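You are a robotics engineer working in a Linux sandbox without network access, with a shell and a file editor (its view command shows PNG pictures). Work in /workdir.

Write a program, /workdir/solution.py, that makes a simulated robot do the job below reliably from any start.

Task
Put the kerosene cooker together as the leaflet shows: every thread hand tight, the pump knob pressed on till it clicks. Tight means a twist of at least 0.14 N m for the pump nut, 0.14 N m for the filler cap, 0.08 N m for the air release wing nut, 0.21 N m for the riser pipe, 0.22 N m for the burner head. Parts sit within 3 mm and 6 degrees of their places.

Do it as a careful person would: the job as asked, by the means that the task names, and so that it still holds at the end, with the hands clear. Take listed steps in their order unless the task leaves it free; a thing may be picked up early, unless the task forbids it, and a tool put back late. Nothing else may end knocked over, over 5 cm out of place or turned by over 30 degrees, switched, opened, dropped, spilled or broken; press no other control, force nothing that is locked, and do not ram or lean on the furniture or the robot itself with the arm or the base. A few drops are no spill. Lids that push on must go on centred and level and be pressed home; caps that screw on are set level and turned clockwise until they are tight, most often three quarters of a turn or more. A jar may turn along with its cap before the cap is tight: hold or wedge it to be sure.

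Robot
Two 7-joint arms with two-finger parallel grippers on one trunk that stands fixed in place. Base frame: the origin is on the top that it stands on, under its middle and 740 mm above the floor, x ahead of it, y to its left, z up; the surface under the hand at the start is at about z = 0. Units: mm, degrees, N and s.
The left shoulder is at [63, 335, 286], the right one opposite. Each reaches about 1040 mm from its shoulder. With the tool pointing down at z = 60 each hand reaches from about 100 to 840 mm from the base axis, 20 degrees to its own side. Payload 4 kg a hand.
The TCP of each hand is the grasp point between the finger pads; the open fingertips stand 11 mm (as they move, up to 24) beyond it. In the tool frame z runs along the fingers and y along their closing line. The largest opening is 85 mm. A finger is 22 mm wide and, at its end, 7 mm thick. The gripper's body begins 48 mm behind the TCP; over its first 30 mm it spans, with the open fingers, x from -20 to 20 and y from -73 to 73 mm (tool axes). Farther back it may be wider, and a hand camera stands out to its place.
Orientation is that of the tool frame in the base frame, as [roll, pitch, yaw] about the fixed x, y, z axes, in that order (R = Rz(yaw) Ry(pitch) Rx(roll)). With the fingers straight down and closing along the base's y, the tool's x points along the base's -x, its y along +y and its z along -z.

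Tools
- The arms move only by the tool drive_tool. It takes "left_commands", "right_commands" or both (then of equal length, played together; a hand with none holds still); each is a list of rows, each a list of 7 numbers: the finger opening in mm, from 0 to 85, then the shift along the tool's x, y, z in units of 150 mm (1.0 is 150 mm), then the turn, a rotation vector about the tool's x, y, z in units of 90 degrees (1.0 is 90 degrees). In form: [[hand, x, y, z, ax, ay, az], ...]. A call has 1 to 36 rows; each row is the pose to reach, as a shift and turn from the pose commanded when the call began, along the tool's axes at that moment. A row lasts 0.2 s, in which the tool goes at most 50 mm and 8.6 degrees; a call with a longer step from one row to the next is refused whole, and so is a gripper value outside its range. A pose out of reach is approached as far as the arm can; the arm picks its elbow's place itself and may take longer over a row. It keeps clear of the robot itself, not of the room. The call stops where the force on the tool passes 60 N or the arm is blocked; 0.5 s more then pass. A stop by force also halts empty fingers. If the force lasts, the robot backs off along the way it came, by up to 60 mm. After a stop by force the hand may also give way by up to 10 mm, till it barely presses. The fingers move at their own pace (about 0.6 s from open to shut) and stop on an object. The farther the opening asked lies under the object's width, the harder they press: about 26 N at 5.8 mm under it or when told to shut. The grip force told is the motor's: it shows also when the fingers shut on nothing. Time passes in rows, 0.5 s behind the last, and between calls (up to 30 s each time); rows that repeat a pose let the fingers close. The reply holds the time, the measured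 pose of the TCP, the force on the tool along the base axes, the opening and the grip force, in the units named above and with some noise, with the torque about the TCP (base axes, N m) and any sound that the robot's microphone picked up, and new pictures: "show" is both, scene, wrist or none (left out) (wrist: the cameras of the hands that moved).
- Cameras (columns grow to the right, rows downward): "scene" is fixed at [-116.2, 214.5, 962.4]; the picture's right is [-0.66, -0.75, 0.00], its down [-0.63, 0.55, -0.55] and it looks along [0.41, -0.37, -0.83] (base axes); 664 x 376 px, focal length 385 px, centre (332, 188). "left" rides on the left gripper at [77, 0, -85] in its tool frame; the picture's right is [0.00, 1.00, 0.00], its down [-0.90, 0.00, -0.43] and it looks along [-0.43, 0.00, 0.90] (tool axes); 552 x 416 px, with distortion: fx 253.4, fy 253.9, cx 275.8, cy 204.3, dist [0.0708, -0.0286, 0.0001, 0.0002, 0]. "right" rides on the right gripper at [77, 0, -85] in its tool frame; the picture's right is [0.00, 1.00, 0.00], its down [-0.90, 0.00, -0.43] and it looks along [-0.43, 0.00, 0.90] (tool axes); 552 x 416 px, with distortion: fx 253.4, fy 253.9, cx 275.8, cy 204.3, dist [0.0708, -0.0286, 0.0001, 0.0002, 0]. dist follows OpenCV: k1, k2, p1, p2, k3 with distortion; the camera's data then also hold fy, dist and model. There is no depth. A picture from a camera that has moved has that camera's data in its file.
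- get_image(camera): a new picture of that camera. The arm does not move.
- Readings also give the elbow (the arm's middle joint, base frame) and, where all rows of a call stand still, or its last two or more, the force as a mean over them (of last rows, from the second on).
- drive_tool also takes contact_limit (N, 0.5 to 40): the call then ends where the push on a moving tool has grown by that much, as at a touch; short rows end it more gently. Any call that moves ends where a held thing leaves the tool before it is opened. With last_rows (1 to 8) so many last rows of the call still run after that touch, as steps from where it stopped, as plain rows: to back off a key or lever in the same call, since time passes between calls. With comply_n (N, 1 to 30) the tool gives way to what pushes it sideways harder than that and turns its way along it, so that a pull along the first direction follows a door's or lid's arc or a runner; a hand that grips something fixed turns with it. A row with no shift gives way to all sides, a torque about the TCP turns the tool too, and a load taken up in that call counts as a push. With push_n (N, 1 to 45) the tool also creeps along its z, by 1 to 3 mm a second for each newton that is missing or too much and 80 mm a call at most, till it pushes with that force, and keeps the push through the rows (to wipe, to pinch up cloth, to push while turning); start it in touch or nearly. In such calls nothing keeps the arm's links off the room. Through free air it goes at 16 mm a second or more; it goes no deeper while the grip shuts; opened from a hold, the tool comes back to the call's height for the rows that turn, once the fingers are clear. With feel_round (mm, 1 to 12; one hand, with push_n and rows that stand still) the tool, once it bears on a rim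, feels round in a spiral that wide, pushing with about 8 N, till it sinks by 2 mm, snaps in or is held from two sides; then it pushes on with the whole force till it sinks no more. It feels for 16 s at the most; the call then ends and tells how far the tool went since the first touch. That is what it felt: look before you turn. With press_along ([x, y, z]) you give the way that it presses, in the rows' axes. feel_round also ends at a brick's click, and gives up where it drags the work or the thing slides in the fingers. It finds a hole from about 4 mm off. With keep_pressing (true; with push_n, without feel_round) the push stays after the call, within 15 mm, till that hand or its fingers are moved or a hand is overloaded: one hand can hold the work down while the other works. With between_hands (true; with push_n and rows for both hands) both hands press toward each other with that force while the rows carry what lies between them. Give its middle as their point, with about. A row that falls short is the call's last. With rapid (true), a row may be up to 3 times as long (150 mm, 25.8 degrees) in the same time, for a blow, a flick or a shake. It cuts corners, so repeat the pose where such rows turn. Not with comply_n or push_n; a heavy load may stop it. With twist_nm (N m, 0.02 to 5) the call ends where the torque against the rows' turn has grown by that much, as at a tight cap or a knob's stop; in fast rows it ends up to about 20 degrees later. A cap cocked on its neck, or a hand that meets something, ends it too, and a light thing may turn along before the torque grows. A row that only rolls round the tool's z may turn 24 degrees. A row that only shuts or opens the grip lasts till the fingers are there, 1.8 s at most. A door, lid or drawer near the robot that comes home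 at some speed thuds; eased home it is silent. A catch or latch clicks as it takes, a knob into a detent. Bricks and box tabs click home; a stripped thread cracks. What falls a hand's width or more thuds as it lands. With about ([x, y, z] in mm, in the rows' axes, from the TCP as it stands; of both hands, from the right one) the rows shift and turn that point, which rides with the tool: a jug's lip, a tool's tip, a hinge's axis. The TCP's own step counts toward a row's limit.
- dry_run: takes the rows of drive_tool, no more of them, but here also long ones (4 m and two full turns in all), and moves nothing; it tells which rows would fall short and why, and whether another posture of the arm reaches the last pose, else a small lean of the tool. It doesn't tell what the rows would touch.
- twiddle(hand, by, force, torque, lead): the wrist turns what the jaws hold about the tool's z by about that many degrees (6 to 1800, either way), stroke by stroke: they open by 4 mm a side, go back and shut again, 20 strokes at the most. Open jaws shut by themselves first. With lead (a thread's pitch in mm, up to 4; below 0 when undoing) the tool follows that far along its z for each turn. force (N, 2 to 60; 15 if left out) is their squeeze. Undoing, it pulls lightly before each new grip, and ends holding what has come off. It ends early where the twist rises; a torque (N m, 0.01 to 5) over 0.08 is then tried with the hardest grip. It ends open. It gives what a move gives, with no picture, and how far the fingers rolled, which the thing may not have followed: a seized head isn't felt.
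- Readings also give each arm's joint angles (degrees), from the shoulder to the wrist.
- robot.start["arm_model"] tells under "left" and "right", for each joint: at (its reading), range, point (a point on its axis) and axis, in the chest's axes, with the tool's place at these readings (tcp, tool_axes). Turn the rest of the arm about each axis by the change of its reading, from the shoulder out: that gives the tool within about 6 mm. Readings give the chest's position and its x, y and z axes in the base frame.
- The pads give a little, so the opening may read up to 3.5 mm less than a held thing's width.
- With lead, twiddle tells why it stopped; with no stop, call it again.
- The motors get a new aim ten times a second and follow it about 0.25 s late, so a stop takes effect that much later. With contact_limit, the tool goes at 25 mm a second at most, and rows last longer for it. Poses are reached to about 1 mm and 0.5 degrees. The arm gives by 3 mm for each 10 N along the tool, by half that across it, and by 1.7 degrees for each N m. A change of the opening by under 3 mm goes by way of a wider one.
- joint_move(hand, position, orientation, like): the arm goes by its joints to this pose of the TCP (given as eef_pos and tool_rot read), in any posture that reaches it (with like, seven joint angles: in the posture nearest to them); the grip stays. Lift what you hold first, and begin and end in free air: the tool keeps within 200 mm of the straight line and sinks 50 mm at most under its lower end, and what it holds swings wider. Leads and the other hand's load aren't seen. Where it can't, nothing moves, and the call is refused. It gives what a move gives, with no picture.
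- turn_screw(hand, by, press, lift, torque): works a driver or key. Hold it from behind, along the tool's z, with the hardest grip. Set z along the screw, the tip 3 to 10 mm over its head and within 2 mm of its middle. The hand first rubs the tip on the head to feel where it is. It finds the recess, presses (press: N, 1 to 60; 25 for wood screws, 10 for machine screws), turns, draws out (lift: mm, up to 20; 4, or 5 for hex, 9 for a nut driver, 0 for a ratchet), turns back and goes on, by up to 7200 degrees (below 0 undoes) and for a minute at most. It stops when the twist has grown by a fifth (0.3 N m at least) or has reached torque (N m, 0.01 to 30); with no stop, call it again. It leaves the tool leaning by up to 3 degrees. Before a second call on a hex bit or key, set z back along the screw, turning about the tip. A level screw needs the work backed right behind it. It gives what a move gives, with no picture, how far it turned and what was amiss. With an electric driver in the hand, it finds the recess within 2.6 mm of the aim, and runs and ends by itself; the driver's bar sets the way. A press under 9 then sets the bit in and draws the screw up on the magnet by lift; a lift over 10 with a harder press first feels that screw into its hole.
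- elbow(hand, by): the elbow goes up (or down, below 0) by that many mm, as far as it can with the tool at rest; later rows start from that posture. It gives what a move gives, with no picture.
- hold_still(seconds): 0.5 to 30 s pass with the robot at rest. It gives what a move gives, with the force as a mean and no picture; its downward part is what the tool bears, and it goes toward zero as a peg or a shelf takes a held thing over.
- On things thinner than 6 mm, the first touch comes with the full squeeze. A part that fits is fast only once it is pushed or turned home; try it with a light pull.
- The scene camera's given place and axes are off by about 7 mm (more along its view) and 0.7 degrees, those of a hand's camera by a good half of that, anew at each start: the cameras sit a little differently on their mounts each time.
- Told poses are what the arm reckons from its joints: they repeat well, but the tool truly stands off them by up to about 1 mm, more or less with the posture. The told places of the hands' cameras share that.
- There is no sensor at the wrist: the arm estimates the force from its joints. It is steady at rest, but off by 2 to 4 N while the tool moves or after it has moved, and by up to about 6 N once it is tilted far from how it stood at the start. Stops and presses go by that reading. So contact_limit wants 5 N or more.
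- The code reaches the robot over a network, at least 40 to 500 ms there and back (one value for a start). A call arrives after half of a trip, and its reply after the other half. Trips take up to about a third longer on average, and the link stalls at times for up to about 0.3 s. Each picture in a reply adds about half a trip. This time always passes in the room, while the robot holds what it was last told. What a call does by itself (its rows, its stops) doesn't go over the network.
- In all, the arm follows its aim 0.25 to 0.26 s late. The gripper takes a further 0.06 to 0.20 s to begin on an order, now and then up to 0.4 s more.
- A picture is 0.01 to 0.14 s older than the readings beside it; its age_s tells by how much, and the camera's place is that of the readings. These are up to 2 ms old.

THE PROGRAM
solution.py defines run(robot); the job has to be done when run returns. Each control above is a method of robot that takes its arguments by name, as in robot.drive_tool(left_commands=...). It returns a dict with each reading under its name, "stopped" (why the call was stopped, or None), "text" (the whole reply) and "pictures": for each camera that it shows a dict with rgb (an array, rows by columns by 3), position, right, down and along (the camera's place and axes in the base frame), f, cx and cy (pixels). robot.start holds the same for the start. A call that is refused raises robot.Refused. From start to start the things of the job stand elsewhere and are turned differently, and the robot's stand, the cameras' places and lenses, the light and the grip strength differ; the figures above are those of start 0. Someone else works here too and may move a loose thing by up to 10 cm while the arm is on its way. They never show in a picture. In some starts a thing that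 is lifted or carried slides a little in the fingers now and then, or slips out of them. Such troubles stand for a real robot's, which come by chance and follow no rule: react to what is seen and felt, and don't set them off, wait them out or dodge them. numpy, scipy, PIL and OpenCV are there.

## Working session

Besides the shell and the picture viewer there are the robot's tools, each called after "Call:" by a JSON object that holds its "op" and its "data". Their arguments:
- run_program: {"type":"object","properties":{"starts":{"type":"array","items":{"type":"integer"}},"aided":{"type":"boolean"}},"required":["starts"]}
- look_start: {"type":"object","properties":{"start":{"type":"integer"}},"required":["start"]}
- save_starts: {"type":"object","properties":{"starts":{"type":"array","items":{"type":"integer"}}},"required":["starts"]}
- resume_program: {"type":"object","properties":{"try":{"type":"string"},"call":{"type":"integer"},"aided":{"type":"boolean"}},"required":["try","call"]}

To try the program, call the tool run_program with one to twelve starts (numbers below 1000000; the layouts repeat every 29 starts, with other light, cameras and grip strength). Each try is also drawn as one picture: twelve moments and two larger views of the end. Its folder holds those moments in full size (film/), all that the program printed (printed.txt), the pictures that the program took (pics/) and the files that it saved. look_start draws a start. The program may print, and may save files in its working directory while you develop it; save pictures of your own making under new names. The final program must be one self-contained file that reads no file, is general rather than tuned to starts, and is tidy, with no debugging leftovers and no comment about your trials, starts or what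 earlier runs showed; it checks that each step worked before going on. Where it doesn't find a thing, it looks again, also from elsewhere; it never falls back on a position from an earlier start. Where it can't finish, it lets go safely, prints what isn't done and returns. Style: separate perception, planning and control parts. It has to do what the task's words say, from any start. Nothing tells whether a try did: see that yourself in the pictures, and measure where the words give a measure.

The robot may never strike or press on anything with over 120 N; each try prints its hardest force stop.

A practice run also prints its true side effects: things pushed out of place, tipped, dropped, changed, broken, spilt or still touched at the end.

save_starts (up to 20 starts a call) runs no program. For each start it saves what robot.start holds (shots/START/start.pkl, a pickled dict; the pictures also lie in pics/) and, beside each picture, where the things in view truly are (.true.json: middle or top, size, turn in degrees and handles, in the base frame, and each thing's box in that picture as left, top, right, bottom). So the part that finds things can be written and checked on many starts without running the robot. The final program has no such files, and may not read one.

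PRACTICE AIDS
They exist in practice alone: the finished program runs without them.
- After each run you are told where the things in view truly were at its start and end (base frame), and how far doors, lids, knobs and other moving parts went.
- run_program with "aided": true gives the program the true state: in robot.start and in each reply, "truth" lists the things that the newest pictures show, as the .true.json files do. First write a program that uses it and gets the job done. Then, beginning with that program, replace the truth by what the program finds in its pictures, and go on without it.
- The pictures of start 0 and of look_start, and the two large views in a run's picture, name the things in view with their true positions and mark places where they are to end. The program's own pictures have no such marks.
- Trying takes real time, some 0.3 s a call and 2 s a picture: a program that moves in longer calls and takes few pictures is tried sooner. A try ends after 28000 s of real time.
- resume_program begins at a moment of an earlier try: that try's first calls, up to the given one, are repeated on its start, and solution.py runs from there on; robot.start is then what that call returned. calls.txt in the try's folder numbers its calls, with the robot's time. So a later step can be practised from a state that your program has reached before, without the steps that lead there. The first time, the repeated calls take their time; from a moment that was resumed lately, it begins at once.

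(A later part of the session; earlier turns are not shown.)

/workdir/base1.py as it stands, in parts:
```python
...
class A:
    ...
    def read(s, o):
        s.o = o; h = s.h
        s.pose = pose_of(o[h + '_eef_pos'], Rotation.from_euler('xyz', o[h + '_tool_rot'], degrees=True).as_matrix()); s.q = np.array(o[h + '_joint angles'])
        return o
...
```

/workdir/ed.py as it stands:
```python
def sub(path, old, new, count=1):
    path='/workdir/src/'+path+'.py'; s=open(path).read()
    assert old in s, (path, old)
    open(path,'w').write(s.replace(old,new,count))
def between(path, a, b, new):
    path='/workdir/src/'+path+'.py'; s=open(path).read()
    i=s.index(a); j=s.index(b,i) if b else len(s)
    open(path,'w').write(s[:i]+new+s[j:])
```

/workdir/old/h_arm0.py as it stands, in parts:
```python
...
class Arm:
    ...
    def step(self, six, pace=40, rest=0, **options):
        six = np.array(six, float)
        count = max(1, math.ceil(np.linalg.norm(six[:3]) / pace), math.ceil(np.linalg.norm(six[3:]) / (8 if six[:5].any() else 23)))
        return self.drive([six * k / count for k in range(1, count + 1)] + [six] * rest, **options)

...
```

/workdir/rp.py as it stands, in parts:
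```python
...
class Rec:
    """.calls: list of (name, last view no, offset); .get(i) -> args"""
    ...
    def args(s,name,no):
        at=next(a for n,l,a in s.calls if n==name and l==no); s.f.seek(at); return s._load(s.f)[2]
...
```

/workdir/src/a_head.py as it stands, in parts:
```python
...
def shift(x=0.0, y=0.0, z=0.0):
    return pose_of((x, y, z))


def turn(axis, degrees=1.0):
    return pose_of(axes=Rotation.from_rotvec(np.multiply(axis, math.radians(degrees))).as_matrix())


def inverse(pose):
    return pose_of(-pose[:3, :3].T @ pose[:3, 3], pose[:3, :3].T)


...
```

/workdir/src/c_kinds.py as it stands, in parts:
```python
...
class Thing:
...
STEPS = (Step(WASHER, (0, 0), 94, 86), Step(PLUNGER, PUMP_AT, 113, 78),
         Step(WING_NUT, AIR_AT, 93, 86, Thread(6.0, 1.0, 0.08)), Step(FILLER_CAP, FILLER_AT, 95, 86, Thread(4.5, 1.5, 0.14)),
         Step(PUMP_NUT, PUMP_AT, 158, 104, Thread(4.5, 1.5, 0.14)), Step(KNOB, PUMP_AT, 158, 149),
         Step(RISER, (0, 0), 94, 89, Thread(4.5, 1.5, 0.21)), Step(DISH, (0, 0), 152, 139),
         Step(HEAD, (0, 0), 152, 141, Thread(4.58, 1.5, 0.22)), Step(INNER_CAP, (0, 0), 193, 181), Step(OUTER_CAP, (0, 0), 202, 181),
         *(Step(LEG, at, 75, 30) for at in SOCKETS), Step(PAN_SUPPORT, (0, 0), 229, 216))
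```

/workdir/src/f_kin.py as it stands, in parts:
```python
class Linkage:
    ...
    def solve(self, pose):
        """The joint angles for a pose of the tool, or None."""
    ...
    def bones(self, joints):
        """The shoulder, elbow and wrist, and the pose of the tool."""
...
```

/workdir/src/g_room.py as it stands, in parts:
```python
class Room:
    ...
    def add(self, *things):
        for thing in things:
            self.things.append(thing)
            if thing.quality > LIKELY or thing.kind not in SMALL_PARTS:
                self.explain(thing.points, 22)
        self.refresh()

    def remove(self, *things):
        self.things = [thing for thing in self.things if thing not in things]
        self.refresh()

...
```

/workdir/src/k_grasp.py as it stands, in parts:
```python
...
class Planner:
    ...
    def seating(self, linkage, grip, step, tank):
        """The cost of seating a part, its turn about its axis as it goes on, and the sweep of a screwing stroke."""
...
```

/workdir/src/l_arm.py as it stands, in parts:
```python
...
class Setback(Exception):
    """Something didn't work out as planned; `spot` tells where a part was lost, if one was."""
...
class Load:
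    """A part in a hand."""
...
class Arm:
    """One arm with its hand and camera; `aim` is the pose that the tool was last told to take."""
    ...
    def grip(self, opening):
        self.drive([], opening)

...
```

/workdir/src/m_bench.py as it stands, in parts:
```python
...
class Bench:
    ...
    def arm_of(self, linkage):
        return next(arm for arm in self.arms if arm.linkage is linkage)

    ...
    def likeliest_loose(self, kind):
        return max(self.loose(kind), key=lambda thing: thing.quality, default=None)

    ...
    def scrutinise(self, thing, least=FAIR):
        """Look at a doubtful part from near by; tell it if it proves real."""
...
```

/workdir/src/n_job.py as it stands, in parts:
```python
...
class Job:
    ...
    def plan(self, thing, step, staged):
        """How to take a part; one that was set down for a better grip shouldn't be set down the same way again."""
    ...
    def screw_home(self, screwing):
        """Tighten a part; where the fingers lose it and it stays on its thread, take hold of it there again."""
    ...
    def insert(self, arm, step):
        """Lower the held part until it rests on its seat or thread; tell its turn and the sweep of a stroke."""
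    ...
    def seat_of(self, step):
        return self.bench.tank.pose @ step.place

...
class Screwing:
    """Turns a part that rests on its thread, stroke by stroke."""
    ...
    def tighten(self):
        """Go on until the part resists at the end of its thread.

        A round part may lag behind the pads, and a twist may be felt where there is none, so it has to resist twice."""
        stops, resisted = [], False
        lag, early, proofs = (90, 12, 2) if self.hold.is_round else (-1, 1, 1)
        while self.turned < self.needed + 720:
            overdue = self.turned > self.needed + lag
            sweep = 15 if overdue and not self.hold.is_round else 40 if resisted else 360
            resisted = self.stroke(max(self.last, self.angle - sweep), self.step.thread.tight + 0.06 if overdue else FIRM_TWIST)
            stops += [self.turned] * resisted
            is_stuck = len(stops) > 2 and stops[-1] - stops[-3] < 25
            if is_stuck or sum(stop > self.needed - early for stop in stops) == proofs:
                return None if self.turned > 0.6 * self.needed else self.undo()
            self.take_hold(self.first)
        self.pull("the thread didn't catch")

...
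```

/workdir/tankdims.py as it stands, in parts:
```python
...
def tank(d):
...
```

Call:
{"op": "run_program", "data": {"starts": [65,42,63,68,64,69,72,76,81,84,86,56]}}

```text
start 65: the program crashed; ended at 266 s after 65 calls; force stops 0; side effects: none; picture: runs/023_start65/film.png
truly, at the start (base frame, mm): cooker tank middle [380.0, -275.0, 57.0], turned 85.0 degrees; pump plunger middle [98.0, -123.0, 46.0], turned -93.0 degrees; fibre washer middle [169.0, -487.0, 18.0], turned -90.0 degrees; priming dish middle [-15.0, -627.0, 7.0], turned 176.0 degrees; inner burner cap middle [106.0, -575.0, 13.0], turned -98.0 degrees; outer burner cap middle [46.0, -454.0, 15.0], turned -142.0 degrees; cooker leg middle [110.0, 84.0, 106.0], turned -93.0 degrees; cooker leg middle [107.0, 33.0, 106.0], turned -93.0 degrees; cooker leg middle [104.0, -19.0, 106.0], turned -93.0 degrees; cooker leg middle [101.0, -71.0, 106.0], turned -93.0 degrees; pan support middle [397.0, -1.0, 11.0], turned 95.0 degrees; pump nut middle [397.0, -420.0, 8.0], turned 5.0 degrees; pump knob middle [309.0, -669.0, 21.0], turned 144.0 degrees; filler cap middle [358.0, -648.0, 17.0], turned -178.0 degrees; air release wing nut middle [316.0, -502.0, 22.0], turned 66.0 degrees; riser pipe middle [258.0, -780.0, 32.0], turned 129.0 degrees
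truly, at the end (base frame, mm): cooker tank middle [380.0, -275.0, 57.0], turned 85.0 degrees; pump plunger middle [98.0, -123.0, 46.0], turned -93.0 degrees; fibre washer middle [169.0, -487.0, 18.0], turned -90.0 degrees; priming dish middle [-15.0, -627.0, 7.0], turned 176.0 degrees; inner burner cap middle [106.0, -575.0, 13.0], turned -98.0 degrees; outer burner cap middle [46.0, -454.0, 15.0], turned -142.0 degrees; cooker leg middle [110.0, 84.0, 106.0], turned -93.0 degrees; cooker leg middle [107.0, 33.0, 106.0], turned -93.0 degrees; cooker leg middle [104.0, -19.0, 106.0], turned -93.0 degrees; cooker leg middle [101.0, -71.0, 106.0], turned -93.0 degrees; pan support middle [397.0, -1.0, 11.0], turned 95.0 degrees; pump nut middle [397.0, -420.0, 8.0], turned 5.0 degrees; pump knob middle [309.0, -669.0, 21.0], turned 144.0 degrees; filler cap middle [358.0, -648.0, 17.0], turned -178.0 degrees; air release wing nut middle [316.0, -502.0, 22.0], turned 66.0 degrees; riser pipe middle [258.0, -780.0, 32.0], turned 129.0 degrees
Traceback (most recent call last):
  File "solution.py", line 2637, in run
    try: (_dev if 'steps' in _CFG else _run)(robot)
         ~~~~~~~~~~~~~~~~~~~~~~~~~~~~~~~~~~~^^^^^^^
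  File "solution.py", line 2629, in _dev
    else: job = Job(robot); job.bench.survey()
                            ~~~~~~~~~~~~~~~~^^
  File "solution.py", line 2040, in survey
    self.settle(views, thing.kind, self.tank.middle, 630)
    ~~~~~~~~~~~^^^^^^^^^^^^^^^^^^^^^^^^^^^^^^^^^^^^^^^^^^
  File "solution.py", line 2090, in settle
    if not thing or thing.quality > SURE and thing.is_level or self.scrutinise(thing):
                                                               ~~~~~~~~~~~~~~~^^^^^^^
  File "solution.py", line 2536, in g
    t0 = _time.process_time(); r = f(*a, **k); _S['cpu'] = _time.process_time() - t0
                                   ~^^^^^^^^^
  File "solution.py", line 2083, in scrutinise
    self.doubts += [seen] * (least - 0.07 < seen.quality <= least)
                   ~~~~~~~^~~~~~~~~~~~~~~~~~~~~~~~~~~~~~~~~~~~~~~~
TypeError: can't multiply sequence by non-int of type 'numpy.bool'

start 42: the program ran to its end; ended at 269 s after 65 calls; force stops 0; side effects: none; picture: runs/023_start42/film.png
truly, at the start (base frame, mm): cooker tank middle [243.0, -154.0, 57.0], turned 48.0 degrees; pump plunger middle [202.0, 40.0, 46.0], turned -80.0 degrees; fibre washer middle [219.0, -337.0, 18.0], turned -90.0 degrees; priming dish middle [431.0, -428.0, 15.0], turned 87.0 degrees; inner burner cap middle [534.0, -588.0, 11.0], turned 106.0 degrees; outer burner cap middle [456.0, -110.0, 15.0], turned -174.0 degrees; cooker leg middle [165.0, 245.0, 106.0], turned -80.0 degrees; cooker leg middle [174.0, 193.0, 106.0], turned -80.0 degrees; cooker leg middle [183.0, 142.0, 106.0], turned -80.0 degrees; cooker leg middle [193.0, 91.0, 106.0], turned -80.0 degrees; pan support middle [422.0, 149.0, 11.0], turned -70.0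 degrees; pump nut middle [305.0, -625.0, 8.0], turned 117.0 degrees; pump knob middle [304.0, -337.0, 21.0], turned 131.0 degrees; filler cap middle [450.0, -224.0, 9.0], turned -130.0 degrees; riser pipe middle [262.0, -612.0, 12.0], turned -34.0 degrees; burner head middle [517.0, -303.0, 26.0], turned -148.0 degrees
truly, at the end (base frame, mm): cooker tank middle [243.0, -154.0, 57.0], turned 48.0 degrees; pump plunger middle [202.0, 40.0, 46.0], turned -80.0 degrees; fibre washer middle [219.0, -337.0, 18.0], turned -90.0 degrees; priming dish middle [431.0, -428.0, 15.0], turned 87.0 degrees; inner burner cap middle [534.0, -588.0, 11.0], turned 106.0 degrees; outer burner cap middle [456.0, -110.0, 15.0], turned -174.0 degrees; cooker leg middle [165.0, 245.0, 106.0], turned -80.0 degrees; cooker leg middle [174.0, 193.0, 106.0], turned -80.0 degrees; cooker leg middle [183.0, 142.0, 106.0], turned -80.0 degrees; cooker leg middle [193.0, 91.0, 106.0], turned -80.0 degrees; pan support middle [422.0, 149.0, 11.0], turned -70.0 degrees; pump nut middle [305.0, -625.0, 8.0], turned 117.0 degrees; pump knob middle [304.0, -337.0, 21.0], turned 131.0 degrees; filler cap middle [450.0, -224.0, 9.0], turned -130.0 degrees; riser pipe middle [262.0, -612.0, 12.0], turned -34.0 degrees; burner head middle [517.0, -303.0, 26.0], turned -148.0 degrees
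watchdog

start 63: the program ran to its end; ended at 277 s after 85 calls; force stops 0; side effects: ks plunger is still touched; picture: runs/023_start63/film.png
truly, at the start (base frame, mm): cooker tank middle [362.0, -261.0, 57.0], turned 1.0 degrees; pump plunger middle [182.0, -149.0, 46.0], turned -94.0 degrees; fibre washer middle [219.0, -437.0, 18.0], turned -90.0 degrees; priming dish middle [207.0, -316.0, 7.0], turned 50.0 degrees; inner burner cap middle [509.0, -638.0, 11.0], turned -28.0 degrees; outer burner cap middle [215.0, -509.0, 23.0], turned -155.0 degrees; cooker leg middle [197.0, 59.0, 106.0], turned -94.0 degrees; cooker leg middle [193.0, 7.0, 106.0], turned -94.0 degrees; cooker leg middle [189.0, -45.0, 106.0], turned -94.0 degrees; cooker leg middle [185.0, -97.0, 106.0], turned -94.0 degrees; pan support middle [412.0, -32.0, 11.0], turned 76.0 degrees; pump knob middle [444.0, -445.0, 21.0], turned -100.0 degrees; filler cap middle [353.0, -461.0, 17.0], turned 10.0 degrees; air release wing nut middle [579.0, -569.0, 14.0], turned -46.0 degrees; riser pipe middle [83.0, -681.0, 32.0], turned 131.0 degrees; burner head middle [507.0, -323.0, 26.0], turned 145.0 degrees
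truly, at the end (base frame, mm): cooker tank middle [362.0, -261.0, 57.0], turned 1.0 degrees; pump plunger middle [416.0, -260.0, 160.0], turned 132.0 degrees; fibre washer middle [363.0, -261.0, 88.0], turned -49.0 degrees; priming dish middle [207.0, -316.0, 7.0], turned 50.0 degrees; inner burner cap middle [509.0, -638.0, 11.0], turned -28.0 degrees; outer burner cap middle [215.0, -509.0, 23.0], turned -155.0 degrees; cooker leg middle [197.0, 59.0, 106.0], turned -94.0 degrees; cooker leg middle [193.0, 7.0, 106.0], turned -94.0 degrees; cooker leg middle [189.0, -45.0, 106.0], turned -94.0 degrees; cooker leg middle [185.0, -97.0, 106.0], turned -94.0 degrees; pan support middle [412.0, -32.0, 11.0], turned 76.0 degrees; pump nut middle [56.0, -417.0, 8.0], turned 136.0 degrees; pump knob middle [444.0, -445.0, 21.0], turned -100.0 degrees; filler cap middle [353.0, -461.0, 17.0], turned 10.0 degrees; air release wing nut middle [579.0, -569.0, 14.0], turned -46.0 degrees; riser pipe middle [83.0, -681.0, 32.0], turned 131.0 degrees
fibre washer: done
watchdog

start 68: the program crashed; ended at 155 s after 60 calls; force stops 0; side effects: none; picture: runs/023_start68/film.png
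truly, at the start (base frame, mm): cooker tank middle [327.0, -436.0, 57.0], turned 176.0 degrees; fibre washer middle [169.0, -587.0, 18.0], turned -90.0 degrees; priming dish middle [182.0, -416.0, 7.0], turned 145.0 degrees; inner burner cap middle [88.0, -578.0, 11.0], turned -71.0 degrees; outer burner cap middle [255.0, -777.0, 23.0], turned 133.0 degrees; cooker leg middle [125.0, -33.0, 106.0], turned -99.0 degrees; cooker leg middle [117.0, -84.0, 106.0], turned -99.0 degrees; cooker leg middle [108.0, -135.0, 106.0], turned -99.0 degrees; cooker leg middle [100.0, -187.0, 106.0], turned -99.0 degrees; pan support middle [354.0, -164.0, 11.0], turned 38.0 degrees; pump nut middle [61.0, -716.0, 8.0], turned -179.0 degrees; pump knob middle [81.0, -630.0, 13.0], turned -16.0 degrees; filler cap middle [66.0, -422.0, 9.0], turned 83.0 degrees; air release wing nut middle [296.0, -852.0, 14.0], turned -13.0 degrees; riser pipe middle [290.0, -577.0, 40.0], turned -147.0 degrees; burner head middle [368.0, -807.0, 34.0], turned -135.0 degrees
truly, at the end (base frame, mm): cooker tank middle [327.0, -436.0, 57.0], turned 176.0 degrees; pump plunger middle [92.0, -238.0, 46.0], turned -99.0 degrees; priming dish middle [182.0, -416.0, 7.0], turned 145.0 degrees; inner burner cap middle [88.0, -578.0, 11.0], turned -71.0 degrees; outer burner cap middle [255.0, -777.0, 23.0], turned 133.0 degrees; cooker leg middle [125.0, -33.0, 106.0], turned -99.0 degrees; cooker leg middle [117.0, -84.0, 106.0], turned -99.0 degrees; cooker leg middle [108.0, -135.0, 106.0], turned -99.0 degrees; cooker leg middle [100.0, -187.0, 106.0], turned -99.0 degrees; pan support middle [354.0, -164.0, 11.0], turned 38.0 degrees; pump nut middle [61.0, -716.0, 8.0], turned -179.0 degrees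; pump knob middle [81.0, -630.0, 13.0], turned -16.0 degrees; air release wing nut middle [296.0, -852.0, 14.0], turned -13.0 degrees; riser pipe middle [290.0, -577.0, 40.0], turned -147.0 degrees; burner head middle [368.0, -807.0, 34.0], turned -135.0 degrees; parts board middle [280.0, -675.0, 8.0], turned -90.0 degrees
Traceback (most recent call last):
  File "solution.py", line 2637, in run
    try: (_dev if 'steps' in _CFG else _run)(robot)
         ~~~~~~~~~~~~~~~~~~~~~~~~~~~~~~~~~~~^^^^^^^
  File "solution.py", line 2508, in run
    job.bench.survey()
    ~~~~~~~~~~~~~~~~^^
  File "solution.py", line 2040, in survey
    self.settle(views, thing.kind, self.tank.middle, 630)
    ~~~~~~~~~~~^^^^^^^^^^^^^^^^^^^^^^^^^^^^^^^^^^^^^^^^^^
  File "solution.py", line 2090, in settle
    if not thing or thing.quality > SURE and thing.is_level or self.scrutinise(thing):
                                                               ~~~~~~~~~~~~~~~^^^^^^^
  File "solution.py", line 2536, in g
    t0 = _time.process_time(); r = f(*a, **k); _S['cpu'] = _time.process_time() - t0
                                   ~^^^^^^^^^
  File "solution.py", line 2083, in scrutinise
    self.doubts += [seen] * (least - 0.07 < seen.quality <= least)
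                   ~~~~~~~^~~~~~~~~~~~~~~~~~~~~~~~~~~~~~~~~~~~~~~~
TypeError: can't multiply sequence by non-int of type 'numpy.bool'

start 64: the program ran to its end; ended at 279 s after 65 calls; force stops 0; side effects: none; picture: runs/023_start64/film.png
truly, at the start (base frame, mm): cooker tank middle [278.0, -135.0, 57.0], turned 158.0 degrees; pump plunger middle [167.0, 23.0, 46.0], turned -93.0 degrees; fibre washer middle [219.0, -337.0, 18.0], turned -90.0 degrees; priming dish middle [450.0, -178.0, 7.0], turned -26.0 degrees; inner burner cap middle [518.0, -222.0, 11.0], turned 86.0 degrees; outer burner cap middle [543.0, -308.0, 15.0], turned -174.0 degrees; cooker leg middle [180.0, 230.0, 106.0], turned -93.0 degrees; cooker leg middle [177.0, 178.0, 106.0], turned -93.0 degrees; cooker leg middle [173.0, 126.0, 106.0], turned -93.0 degrees; cooker leg middle [170.0, 74.0, 106.0], turned -93.0 degrees; pan support middle [435.0, 141.0, 11.0], turned -171.0 degrees; pump nut middle [238.0, -630.0, 8.0], turned -102.0 degrees; pump knob middle [403.0, -612.0, 13.0], turned 58.0 degrees; filler cap middle [125.0, -413.0, 9.0], turned 179.0 degrees; air release wing nut middle [157.0, -570.0, 14.0], turned 89.0 degrees; riser pipe middle [382.0, -539.0, 40.0], turned 100.0 degrees
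truly, at the end (base frame, mm): cooker tank middle [278.0, -135.0, 57.0], turned 158.0 degrees; pump plunger middle [167.0, 23.0, 46.0], turned -93.0 degrees; fibre washer middle [219.0, -337.0, 18.0], turned -90.0 degrees; priming dish middle [450.0, -178.0, 7.0], turned -26.0 degrees; inner burner cap middle [518.0, -222.0, 11.0], turned 86.0 degrees; outer burner cap middle [543.0, -308.0, 15.0], turned -174.0 degrees; cooker leg middle [180.0, 230.0, 106.0], turned -93.0 degrees; cooker leg middle [177.0, 178.0, 106.0], turned -93.0 degrees; cooker leg middle [173.0, 126.0, 106.0], turned -93.0 degrees; cooker leg middle [170.0, 74.0, 106.0], turned -93.0 degrees; pan support middle [435.0, 141.0, 11.0], turned -171.0 degrees; pump nut middle [238.0, -630.0, 8.0], turned -102.0 degrees; pump knob middle [403.0, -612.0, 13.0], turned 58.0 degrees; filler cap middle [125.0, -413.0, 9.0], turned 179.0 degrees; air release wing nut middle [157.0, -570.0, 14.0], turned 89.0 degrees; riser pipe middle [382.0, -539.0, 40.0], turned 100.0 degrees
watchdog

start 69: the program ran to its end; ended at 211 s after 58 calls; force stops 0; side effects: none; picture: runs/023_start69/film.png
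truly, at the start (base frame, mm): cooker tank middle [369.0, -264.0, 57.0], turned -75.0 degrees; pump plunger middle [119.0, -141.0, 46.0], turned -86.0 degrees; fibre washer middle [219.0, -437.0, 18.0], turned -90.0 degrees; priming dish middle [532.0, -450.0, 7.0], turned -71.0 degrees; inner burner cap middle [290.0, -730.0, 11.0], turned 14.0 degrees; outer burner cap middle [148.0, -284.0, 15.0], turned 42.0 degrees; cooker leg middle [104.0, 67.0, 106.0], turned -86.0 degrees; cooker leg middle [107.0, 15.0, 106.0], turned -86.0 degrees; cooker leg middle [111.0, -37.0, 106.0], turned -86.0 degrees; cooker leg middle [115.0, -89.0, 106.0], turned -86.0 degrees; pan support middle [409.0, 36.0, 11.0], turned -118.0 degrees; pump nut middle [220.0, -251.0, 8.0], turned 158.0 degrees; pump knob middle [108.0, -633.0, 13.0], turned 53.0 degrees; filler cap middle [128.0, -407.0, 9.0], turned 135.0 degrees; air release wing nut middle [137.0, -503.0, 14.0], turned -151.0 degrees; riser pipe middle [216.0, -605.0, 40.0], turned -4.0 degrees
truly, at the end (base frame, mm): cooker tank middle [369.0, -264.0, 57.0], turned -75.0 degrees; pump plunger middle [119.0, -141.0, 46.0], turned -86.0 degrees; fibre washer middle [219.0, -437.0, 18.0], turned -90.0 degrees; priming dish middle [532.0, -450.0, 7.0], turned -71.0 degrees; inner burner cap middle [290.0, -730.0, 11.0], turned 14.0 degrees; outer burner cap middle [148.0, -284.0, 15.0], turned 42.0 degrees; cooker leg middle [104.0, 67.0, 106.0], turned -86.0 degrees; cooker leg middle [107.0, 15.0, 106.0], turned -86.0 degrees; cooker leg middle [111.0, -37.0, 106.0], turned -86.0 degrees; cooker leg middle [115.0, -89.0, 106.0], turned -86.0 degrees; pan support middle [409.0, 36.0, 11.0], turned -118.0 degrees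; pump nut middle [220.0, -251.0, 8.0], turned 158.0 degrees; pump knob middle [108.0, -633.0, 13.0], turned 53.0 degrees; filler cap middle [128.0, -407.0, 9.0], turned 135.0 degrees; air release wing nut middle [137.0, -503.0, 14.0], turned -151.0 degrees; riser pipe middle [216.0, -605.0, 40.0], turned -4.0 degrees
watchdog

start 72: the program crashed; ended at 204 s after 62 calls; force stops 0; side effects: none; picture: runs/023_start72/film.png
truly, at the start (base frame, mm): cooker tank middle [390.0, -60.0, 57.0], turned 66.0 degrees; fibre washer middle [219.0, -287.0, 18.0], turned -90.0 degrees; priming dish middle [395.0, -262.0, 15.0], turned -166.0 degrees; inner burner cap middle [236.0, -191.0, 11.0], turned 133.0 degrees; outer burner cap middle [522.0, -475.0, 15.0], turned 24.0 degrees; cooker leg middle [178.0, 285.0, 106.0], turned -83.0 degrees; cooker leg middle [184.0, 233.0, 106.0], turned -83.0 degrees; cooker leg middle [190.0, 181.0, 106.0], turned -83.0 degrees; cooker leg middle [196.0, 130.0, 106.0], turned -83.0 degrees; pan support middle [408.0, 204.0, 11.0], turned 12.0 degrees; pump knob middle [414.0, -582.0, 13.0], turned 50.0 degrees; air release wing nut middle [325.0, -422.0, 22.0], turned 87.0 degrees; riser pipe middle [64.0, -214.0, 32.0], turned 47.0 degrees; burner head middle [210.0, -432.0, 34.0], turned 90.0 degrees; parts board middle [330.0, -375.0, 8.0], turned -90.0 degrees; cooker leaflet middle [697.0, -210.0, 133.0], turned -93.0 degrees
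truly, at the end (base frame, mm): cooker tank middle [390.0, -60.0, 57.0], turned 66.0 degrees; fibre washer middle [219.0, -287.0, 18.0], turned -90.0 degrees; priming dish middle [395.0, -262.0, 15.0], turned -166.0 degrees; inner burner cap middle [236.0, -191.0, 11.0], turned 133.0 degrees; outer burner cap middle [522.0, -475.0, 15.0], turned 24.0 degrees; cooker leg middle [178.0, 285.0, 106.0], turned -83.0 degrees; cooker leg middle [184.0, 233.0, 106.0], turned -83.0 degrees; cooker leg middle [190.0, 181.0, 106.0], turned -83.0 degrees; cooker leg middle [196.0, 130.0, 106.0], turned -83.0 degrees; pan support middle [408.0, 204.0, 11.0], turned 12.0 degrees; pump knob middle [414.0, -582.0, 13.0], turned 50.0 degrees; air release wing nut middle [325.0, -422.0, 22.0], turned 87.0 degrees; riser pipe middle [64.0, -214.0, 32.0], turned 47.0 degrees; burner head middle [210.0, -432.0, 34.0], turned 90.0 degrees; cooker leaflet middle [697.0, -210.0, 133.0], turned -93.0 degrees; rod holder middle [190.0, 181.0, 20.0], turned -83.0 degrees
Traceback (most recent call last):
  File "solution.py", line 2637, in run
    try: (_dev if 'steps' in _CFG else _run)(robot)
         ~~~~~~~~~~~~~~~~~~~~~~~~~~~~~~~~~~~^^^^^^^
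  File "solution.py", line 2508, in run
    job.bench.survey()
    ~~~~~~~~~~~~~~~~^^
  File "solution.py", line 2040, in survey
    self.settle(views, thing.kind, self.tank.middle, 630)
    ~~~~~~~~~~~^^^^^^^^^^^^^^^^^^^^^^^^^^^^^^^^^^^^^^^^^^
  File "solution.py", line 2090, in settle
    if not thing or thing.quality > SURE and thing.is_level or self.scrutinise(thing):
                                                               ~~~~~~~~~~~~~~~^^^^^^^
  File "solution.py", line 2536, in g
    t0 = _time.process_time(); r = f(*a, **k); _S['cpu'] = _time.process_time() - t0
                                   ~^^^^^^^^^
  File "solution.py", line 2083, in scrutinise
    self.doubts += [seen] * (least - 0.07 < seen.quality <= least)
                   ~~~~~~~^~~~~~~~~~~~~~~~~~~~~~~~~~~~~~~~~~~~~~~~
TypeError: can't multiply sequence by non-int of type 'numpy.bool'

start 76: the program ran to its end; ended at 240 s after 112 calls; force stops 0; side effects: none; picture: runs/023_start76/film.png
truly, at the start (base frame, mm): cooker tank middle [276.0, -455.0, 57.0], turned -32.0 degrees; pump plunger middle [176.0, -259.0, 46.0], turned -90.0 degrees; fibre washer middle [216.0, -642.0, 18.0], turned -90.0 degrees; priming dish middle [300.0, -898.0, 7.0], turned 107.0 degrees; inner burner cap middle [430.0, -706.0, 19.0], turned -29.0 degrees; outer burner cap middle [286.0, -678.0, 23.0], turned 41.0 degrees; cooker leg middle [177.0, -51.0, 106.0], turned -90.0 degrees; cooker leg middle [177.0, -103.0, 106.0], turned -90.0 degrees; cooker leg middle [177.0, -155.0, 106.0], turned -90.0 degrees; cooker leg middle [177.0, -207.0, 106.0], turned -90.0 degrees; pan support middle [390.0, -180.0, 11.0], turned -176.0 degrees; pump nut middle [429.0, -838.0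, 16.0], turned -23.0 degrees; pump knob middle [125.0, -587.0, 13.0], turned -84.0 degrees; filler cap middle [116.0, -495.0, 9.0], turned -130.0 degrees; air release wing nut middle [465.0, -538.0, 14.0], turned -111.0 degrees; riser pipe middle [450.0, -396.0, 32.0], turned -13.0 degrees
truly, at the end (base frame, mm): cooker tank middle [276.0, -455.0, 57.0], turned -32.0 degrees; pump plunger middle [176.0, -259.0, 46.0], turned -90.0 degrees; fibre washer middle [216.0, -642.0, 18.0], turned -90.0 degrees; priming dish middle [300.0, -898.0, 7.0], turned 107.0 degrees; inner burner cap middle [430.0, -706.0, 19.0], turned -29.0 degrees; outer burner cap middle [286.0, -678.0, 23.0], turned 41.0 degrees; cooker leg middle [177.0, -51.0, 106.0], turned -90.0 degrees; cooker leg middle [177.0, -103.0, 106.0], turned -90.0 degrees; cooker leg middle [177.0, -155.0, 106.0], turned -90.0 degrees; cooker leg middle [177.0, -207.0, 106.0], turned -90.0 degrees; pan support middle [390.0, -180.0, 11.0], turned -176.0 degrees; pump nut middle [429.0, -838.0, 16.0], turned -23.0 degrees; pump knob middle [125.0, -587.0, 13.0], turned -84.0 degrees; filler cap middle [116.0, -495.0, 9.0], turned -130.0 degrees; air release wing nut middle [465.0, -538.0, 14.0], turned -111.0 degrees; riser pipe middle [450.0, -396.0, 32.0], turned -13.0 degrees
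watchdog

start 81: the program ran to its end; ended at 219 s after 68 calls; force stops 0; side effects: none; picture: runs/023_start81/film.png
truly, at the start (base frame, mm): cooker tank middle [404.0, -16.0, 57.0], turned -44.0 degrees; fibre washer middle [196.0, -235.0, 18.0], turned -87.0 degrees; inner burner cap middle [436.0, -231.0, 19.0], turned 10.0 degrees; outer burner cap middle [532.0, -424.0, 15.0], turned 41.0 degrees; cooker leg middle [201.0, 311.0, 106.0], turned -95.0 degrees; cooker leg middle [196.0, 259.0, 106.0], turned -95.0 degrees; cooker leg middle [192.0, 207.0, 106.0], turned -95.0 degrees; cooker leg middle [187.0, 155.0, 106.0], turned -95.0 degrees; pan support middle [377.0, 244.0, 11.0], turned 92.0 degrees; pump nut middle [298.0, -427.0, 16.0], turned 77.0 degrees; pump knob middle [452.0, -495.0, 13.0], turned -175.0 degrees; filler cap middle [192.0, -432.0, 17.0], turned 49.0 degrees; air release wing nut middle [183.0, -303.0, 22.0], turned 50.0 degrees; riser pipe middle [290.0, -554.0, 32.0], turned 12.0 degrees; burner head middle [629.0, -360.0, 26.0], turned -43.0 degrees; cooker leaflet middle [683.0, -29.0, 133.0], turned -98.0 degrees
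truly, at the end (base frame, mm): cooker tank middle [404.0, -16.0, 57.0], turned -44.0 degrees; pump plunger middle [182.0, 103.0, 46.0], turned -95.0 degrees; fibre washer middle [196.0, -235.0, 18.0], turned -87.0 degrees; priming dish middle [189.0, -46.0, 7.0], turned -91.0 degrees; inner burner cap middle [436.0, -231.0, 19.0], turned 10.0 degrees; outer burner cap middle [532.0, -424.0, 15.0], turned 41.0 degrees; cooker leg middle [201.0, 311.0, 106.0], turned -95.0 degrees; cooker leg middle [196.0, 259.0, 106.0], turned -95.0 degrees; cooker leg middle [192.0, 207.0, 106.0], turned -95.0 degrees; cooker leg middle [187.0, 155.0, 106.0], turned -95.0 degrees; pan support middle [377.0, 244.0, 11.0], turned 92.0 degrees; pump nut middle [298.0, -427.0, 16.0], turned 77.0 degrees; pump knob middle [452.0, -495.0, 13.0], turned -175.0 degrees; filler cap middle [192.0, -432.0, 17.0], turned 49.0 degrees; air release wing nut middle [183.0, -303.0, 22.0], turned 50.0 degrees; riser pipe middle [290.0, -554.0, 32.0], turned 12.0 degrees
watchdog

start 84: the program ran to its end; ended at 268 s after 69 calls; force stops 0; side effects: ks seal is still touched; picture: runs/023_start84/film.png
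truly, at the start (base frame, mm): cooker tank middle [300.0, -151.0, 57.0], turned 6.0 degrees; pump plunger middle [151.0, 41.0, 46.0], turned -97.0 degrees; fibre washer middle [240.0, -332.0, 18.0], turned -86.0 degrees; priming dish middle [305.0, -316.0, 15.0], turned 110.0 degrees; inner burner cap middle [368.0, -513.0, 19.0], turned 36.0 degrees; outer burner cap middle [548.0, -141.0, 15.0], turned 18.0 degrees; cooker leg middle [176.0, 247.0, 106.0], turned -97.0 degrees; cooker leg middle [170.0, 195.0, 106.0], turned -97.0 degrees; cooker leg middle [163.0, 144.0, 106.0], turned -97.0 degrees; cooker leg middle [157.0, 92.0, 106.0], turned -97.0 degrees; pan support middle [429.0, 140.0, 11.0], turned -101.0 degrees; pump nut middle [311.0, -446.0, 16.0], turned -44.0 degrees; pump knob middle [260.0, -634.0, 13.0], turned -152.0 degrees; filler cap middle [92.0, -194.0, 9.0], turned -27.0 degrees; air release wing nut middle [269.0, -587.0, 14.0], turned -50.0 degrees; riser pipe middle [476.0, -205.0, 32.0], turned 158.0 degrees
truly, at the end (base frame, mm): cooker tank middle [300.0, -151.0, 57.0], turned 6.0 degrees; pump plunger middle [151.0, 41.0, 46.0], turned -97.0 degrees; fibre washer middle [240.0, -332.0, 101.0], turned -86.0 degrees; priming dish middle [305.0, -316.0, 15.0], turned 110.0 degrees; inner burner cap middle [368.0, -513.0, 19.0], turned 36.0 degrees; outer burner cap middle [548.0, -141.0, 15.0], turned 18.0 degrees; cooker leg middle [176.0, 247.0, 106.0], turned -97.0 degrees; cooker leg middle [170.0, 195.0, 106.0], turned -97.0 degrees; cooker leg middle [163.0, 144.0, 106.0], turned -97.0 degrees; cooker leg middle [157.0, 92.0, 106.0], turned -97.0 degrees; pan support middle [429.0, 140.0, 11.0], turned -101.0 degrees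; pump nut middle [311.0, -446.0, 16.0], turned -44.0 degrees; pump knob middle [260.0, -634.0, 13.0], turned -152.0 degrees; filler cap middle [92.0, -194.0, 9.0], turned -27.0 degrees; air release wing nut middle [269.0, -587.0, 14.0], turned -50.0 degrees; riser pipe middle [476.0, -205.0, 32.0], turned 158.0 degrees
watchdog

start 86: the program crashed; ended at 232 s after 73 calls; force stops 0; side effects: none; picture: runs/023_start86/film.png
truly, at the start (base frame, mm): cooker tank middle [388.0, -308.0, 57.0], turned -127.0 degrees; fibre washer middle [219.0, -537.0, 18.0], turned -90.0 degrees; priming dish middle [174.0, -332.0, 7.0], turned 128.0 degrees; inner burner cap middle [482.0, -464.0, 11.0], turned -147.0 degrees; outer burner cap middle [115.0, -424.0, 15.0], turned -97.0 degrees; cooker leg middle [126.0, -10.0, 106.0], turned -65.0 degrees; cooker leg middle [149.0, -57.0, 106.0], turned -65.0 degrees; cooker leg middle [171.0, -103.0, 106.0], turned -65.0 degrees; cooker leg middle [193.0, -150.0, 106.0], turned -65.0 degrees; pan support middle [405.0, -52.0, 11.0], turned -85.0 degrees; pump nut middle [382.0, -522.0, 16.0], turned -58.0 degrees; pump knob middle [206.0, -497.0, 21.0], turned 172.0 degrees; filler cap middle [459.0, -569.0, 17.0], turned -142.0 degrees; air release wing nut middle [329.0, -773.0, 14.0], turned -174.0 degrees; riser pipe middle [136.0, -694.0, 32.0], turned -27.0 degrees; burner head middle [474.0, -776.0, 26.0], turned -160.0 degrees
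truly, at the end (base frame, mm): cooker tank middle [388.0, -308.0, 57.0], turned -127.0 degrees; pump plunger middle [215.0, -197.0, 46.0], turned -65.0 degrees; fibre washer middle [219.0, -537.0, 18.0], turned -90.0 degrees; priming dish middle [174.0, -332.0, 7.0], turned 128.0 degrees; inner burner cap middle [482.0, -464.0, 11.0], turned -147.0 degrees; outer burner cap middle [115.0, -424.0, 15.0], turned -97.0 degrees; cooker leg middle [126.0, -10.0, 106.0], turned -65.0 degrees; cooker leg middle [149.0, -57.0, 106.0], turned -65.0 degrees; cooker leg middle [171.0, -103.0, 106.0], turned -65.0 degrees; cooker leg middle [193.0, -150.0, 106.0], turned -65.0 degrees; pan support middle [405.0, -52.0, 11.0], turned -85.0 degrees; pump nut middle [382.0, -522.0, 16.0], turned -58.0 degrees; pump knob middle [206.0, -497.0, 21.0], turned 172.0 degrees; filler cap middle [459.0, -569.0, 17.0], turned -142.0 degrees; air release wing nut middle [329.0, -773.0, 14.0], turned -174.0 degrees; riser pipe middle [136.0, -694.0, 32.0], turned -27.0 degrees
Traceback (most recent call last):
  File "solution.py", line 2637, in run
    try: (_dev if 'steps' in _CFG else _run)(robot)
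         ~~~~~~~~~~~~~~~~~~~~~~~~~~~~~~~~~~~^^^^^^^
  File "solution.py", line 2508, in run
    job.bench.survey()
    ~~~~~~~~~~~~~~~~^^
  File "solution.py", line 2040, in survey
    self.settle(views, thing.kind, self.tank.middle, 630)
    ~~~~~~~~~~~^^^^^^^^^^^^^^^^^^^^^^^^^^^^^^^^^^^^^^^^^^
  File "solution.py", line 2090, in settle
    if not thing or thing.quality > SURE and thing.is_level or self.scrutinise(thing):
                                                               ~~~~~~~~~~~~~~~^^^^^^^
  File "solution.py", line 2536, in g
    t0 = _time.process_time(); r = f(*a, **k); _S['cpu'] = _time.process_time() - t0
                                   ~^^^^^^^^^
  File "solution.py", line 2083, in scrutinise
    self.doubts += [seen] * (least - 0.07 < seen.quality <= least)
                   ~~~~~~~^~~~~~~~~~~~~~~~~~~~~~~~~~~~~~~~~~~~~~~~
TypeError: can't multiply sequence by non-int of type 'numpy.bool'

start 56: the program ran to its end; ended at 237 s after 76 calls; force stops 0; side effects: none; picture: runs/023_start56/film.png
truly, at the start (base frame, mm): cooker tank middle [375.0, -93.0, 57.0], turned -96.0 degrees; fibre washer middle [196.0, -326.0, 18.0], turned -90.0 degrees; priming dish middle [185.0, -533.0, 15.0], turned 17.0 degrees; inner burner cap middle [478.0, -529.0, 14.0], turned 86.0 degrees; outer burner cap middle [168.0, -157.0, 15.0], turned 154.0 degrees; cooker leg middle [185.0, 205.0, 106.0], turned -97.0 degrees; cooker leg middle [179.0, 153.0, 106.0], turned -97.0 degrees; cooker leg middle [173.0, 102.0, 106.0], turned -97.0 degrees; cooker leg middle [167.0, 50.0, 106.0], turned -97.0 degrees; pan support middle [412.0, 150.0, 11.0], turned -100.0 degrees; pump nut middle [512.0, -518.0, 8.0], turned 0.0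 degrees; pump knob middle [363.0, -598.0, 13.0], turned 145.0 degrees; filler cap middle [247.0, -345.0, 17.0], turned 125.0 degrees; air release wing nut middle [549.0, -268.0, 14.0], turned -127.0 degrees; riser pipe middle [375.0, -495.0, 40.0], turned -66.0 degrees; burner head middle [364.0, -413.0, 34.0], turned -125.0 degrees
truly, at the end (base frame, mm): cooker tank middle [375.0, -93.0, 57.0], turned -96.0 degrees; pump plunger middle [161.0, -2.0, 46.0], turned -97.0 degrees; fibre washer middle [196.0, -326.0, 18.0], turned -90.0 degrees; priming dish middle [185.0, -533.0, 15.0], turned 17.0 degrees; inner burner cap middle [478.0, -529.0, 14.0], turned 86.0 degrees; outer burner cap middle [168.0, -157.0, 15.0], turned 154.0 degrees; cooker leg middle [185.0, 205.0, 106.0], turned -97.0 degrees; cooker leg middle [179.0, 153.0, 106.0], turned -97.0 degrees; cooker leg middle [173.0, 102.0, 106.0], turned -97.0 degrees; cooker leg middle [167.0, 50.0, 106.0], turned -97.0 degrees; pan support middle [412.0, 150.0, 11.0], turned -100.0 degrees; pump nut middle [512.0, -518.0, 8.0], turned 0.0 degrees; pump knob middle [363.0, -598.0, 13.0], turned 145.0 degrees; filler cap middle [247.0, -345.0, 17.0], turned 125.0 degrees; air release wing nut middle [549.0, -268.0, 14.0], turned -127.0 degrees; riser pipe middle [375.0, -495.0, 40.0], turned -66.0 degrees
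watchdog
```

```bash
cd /workdir; cat > /tmp/e5.py <<'EOF'
import sys; sys.path.insert(0,'/workdir')
from ed import *
sub('m_bench','''        self.doubts += [seen] * (least - 0.07 < seen.quality <= least)
''','''        if least - 0.07 < seen.quality <= least:
            self.doubts.append(seen)
''')
sub('n_job','''            stops += [self.turned] * resisted
''','''            if resisted:
                stops.append(self.turned)
''')
EOF
python /tmp/e5.py; grep -n "\] \* [a-z(]" src/*.py | cut -c1-170; cat > t15.py <<'EOF'
exec(open('rp.py').read())
# kinematic mock of the screwing code, including the way back to a part on its thread
R=Rec('022_start44')
for k,lose in ((2,900),(2,2100),(3,None),(6,400),(8,500)):
    job=R.job(k); job.planner.made_way={}; job.bench.doubts=[]; step=STEPS[k]; b=job.bench
    th=b.likeliest_loose(step.kind); p=job.plan(th,step,False); arm=b.arm_of(p.linkage)
    arm.load=Load(step.kind,p.grip,inverse(p.grip.pose),p.part); b.room.remove(th)
    _,spin,sweep=job.planner.seating(arm.linkage,p.grip,step,b.tank.pose)
    arm.aim=arm.pose=job.seat_of(step)@shift(z=step.thread.travel)@turn(Z,spin)@p.grip.pose; arm.joints=arm.linkage.solve(arm.aim)
    S=Screwing(arm,step,spin,sweep); n=[0]
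    def call(self,control,**a):
        self.reply={'stopped':None}
        if control=='drive_tool':
            row=a[self.side+'_commands'][-1]; self.pose=self.aim@shift(*np.array(row[1:4])*150)@turn(np.array(row[4:])*90); self.width=max(row[0],S.hold.width)
            if 'twist_nm' in a and S.turned>=S.needed-100 and S.turned+abs(row[6])*90>S.needed+1:
                self.pose=self.aim@turn(Z,max(1,S.needed-S.turned)); self.reply={'stopped':'torque'}
            j=self.linkage.solve(self.pose); self.joints=self.joints if j is None else j
        if control=='joint_move': self.joints=np.array(a['like']); self.pose=self.linkage.bones(self.joints)[1]
        return self.reply
    Arm.call=call; job.inspect_seat=lambda arm,step:Thing(step.kind,job.seat_of(step)@turn(Z,spin-S.turned),0.5)
    st=Screwing.stroke; th0=Screwing.take_hold; log=[]
    def stroke(*a): r=st(S,*a); log.append(f"{S.turned:.0f}{'R'*bool(r)}"); return r
    def take_hold(a):
        global lose
        th0(S,a)
        if lose and S.turned>lose: lose=None; log.append('LOST'); arm.load=None; raise Setback('x')
    S.stroke,S.take_hold=stroke,take_hold
    job.screw_home(S); print(step.kind.name,S.needed,' '.join(log))
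R=Rec('022_start56'); job=R.job(0); b=job.bench; b.doubts=[]; vs,th,sc=R.args('find_again',27); b.views_around=lambda *a:iter(vs); b.room.add(th); print(b.scrutinise(th),[d.quality for d in b.doubts])
EOF
python t15.py
```

```text
src/b_shapes.py:31:                cosine = (n[0] * r - n[1] * (eye[2] - z)) / (n[0] * away)
src/b_shapes.py:58:        qa, qb, qc = [v[:, None] for v in ((d[:, :2] ** 2).sum(1), (p[:, :2] * d[:, :2]).sum(1), (p[:, :2] ** 2).sum(1))]
src/d_view.py:44:        return xy * (1 + self.radial[0] * r2 + self.radial[1] * r2 ** 2) * self.focal + self.centre
src/d_view.py:51:            xy = bent / (1 + self.radial[0] * r2 + self.radial[1] * r2 ** 2)
src/d_view.py:168:    line = pixels[:, None] + steps[:, None] * normals[:, None]
src/d_view.py:203:            return np.concatenate([(view.project(carry(pose, points + trial[-1] * outward)) * normals).sum(1) - goal
src/d_view.py:210:            info = jacobian.T @ (weight[:, None] * jacobian) + np.diag(slack ** -2.0)
src/e_find.py:8:    off = np.linalg.norm(colours[..., :2] - depth[..., None] * tint, axis=-1) / (0.08 + 0.11 * np.linalg.norm(tint))
src/e_find.py:176:    floors = [0.0] * bool(share < 1) + [BOARD.height] * bool(share > 0)
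src/e_find.py:294:        scores = self.agreement(points)[:, 1] * self.is_new(points) * (np.linalg.norm(points[:, :2] - middle[:2], axis=1) < radius)
src/e_find.py:305:        points = seed + span(self.length, self.length / 12)[:, None] * ways[:, None]
src/e_find.py:372:        peaks = chart.peaks(np.maximum(*(odd[height] * alike[height] for height in odd)), 20, 0.03)
src/e_find.py:373:        spots = [cell for _, cell in sorted(peaks, key=lambda peak: -peak[0] * plausibility(kind, peak[1]) ** 2) if is_open(cell)]
src/f_kin.py:18:            reached = reached @ turn(own, self.signs[k] * angle)
src/k_grasp.py:23:        ends = ends[ends[:, 0] * np.sign(along[0]) + 11 * abs(across[0]) < hold.width / 2 + 0.5]
src/m_bench.py:97:        roll, views = turn(Z, -60 * np.sign(arm.joints[6] * arm.linkage.signs[6])), []
src/m_bench.py:118:            rolls = sorted((-120, 0, 120), key=lambda roll: abs(roll + arm.joints[6] * arm.linkage.signs[6]))
src/n_job.py:57:        for most_tilt in [tilt_of(thing.pose) - 45] * staged + [tilt_of(thing.pose) + 10]:
air release wing nut 2160.0 180 360 540 720 900 1080 LOST 1080 1260 1440 1620 1800 1980 2160 2161R
air release wing nut 2160.0 180 360 540 720 900 1080 1260 1440 1620 1800 1980 2160 LOST 2161R
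filler cap 1080.0 240 480 720 960 1200 1201R 1202R
riser pipe 1080.0 80 160 240 320 400 480 LOST 560 640 720 800 880 960 1040 1080R 1081R
burner head 1099.2 240 480 720 LOST 960 1200 1201R 1202R
None [np.float64(0.2875420086038186)]
```

```bash
cd /workdir && cat devcfg.json && cat build.sh && ./build.sh trace.py && mkdir -p old/src_024 && cp src/* old/src_024 && rm -f STOP && cat watch.sh && python -c "import ast;ast.parse(open('solution.py').read())" && wc -l solution.py
```

```text
{"all":{"time":2600,"setbacks":12},
"63":{"lose":{"2":900,"6":400}},
"68":{"lose":{"2":2100,"8":500}},
"64":{"drop":{"11":[0.4,300,25]}},
"69":{"drop":{"13":[0.3,330,20]}},
"65":{"steps":[11,12,13,14,15],"drop":{"11":[0.3,300,25],"13":[0.4,330,30]}},
"42":{"steps":[11,12,13,14,15],"drop":{"12":[0.2,300,25],"14":[0.5,330,30]}}}
#!/bin/bash
# usage: build.sh [extra files]
cd /workdir
cat src/a_head.py src/b_shapes.py src/c_hand.py src/c_kinds.py src/d_view.py src/e_calib.py src/e_find.py src/f_kin.py src/g_room.py src/i_route.py src/j_survey.py src/k_grasp.py src/l_arm.py src/m_bench.py src/n_job.py "$@" > solution.py
python -c "import ast;ast.parse(open('solution.py').read())" && wc -l solution.py
2642 solution.py
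#!/bin/bash
# stop a batch when several tries crash
for i in $(seq 1 600); do sleep 10; n=$(grep -l Traceback /workdir/runs/$1_start*/log.txt 2>/dev/null | wc -l); if [ "$n" -ge 3 ]; then touch /workdir/STOP; exit; fi; done
2642 solution.py
```

```bash
cd /workdir && (nohup ./watch.sh 024 > /dev/null 2>&1 &) ; ls runs | tail -5
```

```text
023_start72
023_start76
023_start81
023_start84
023_start86
```

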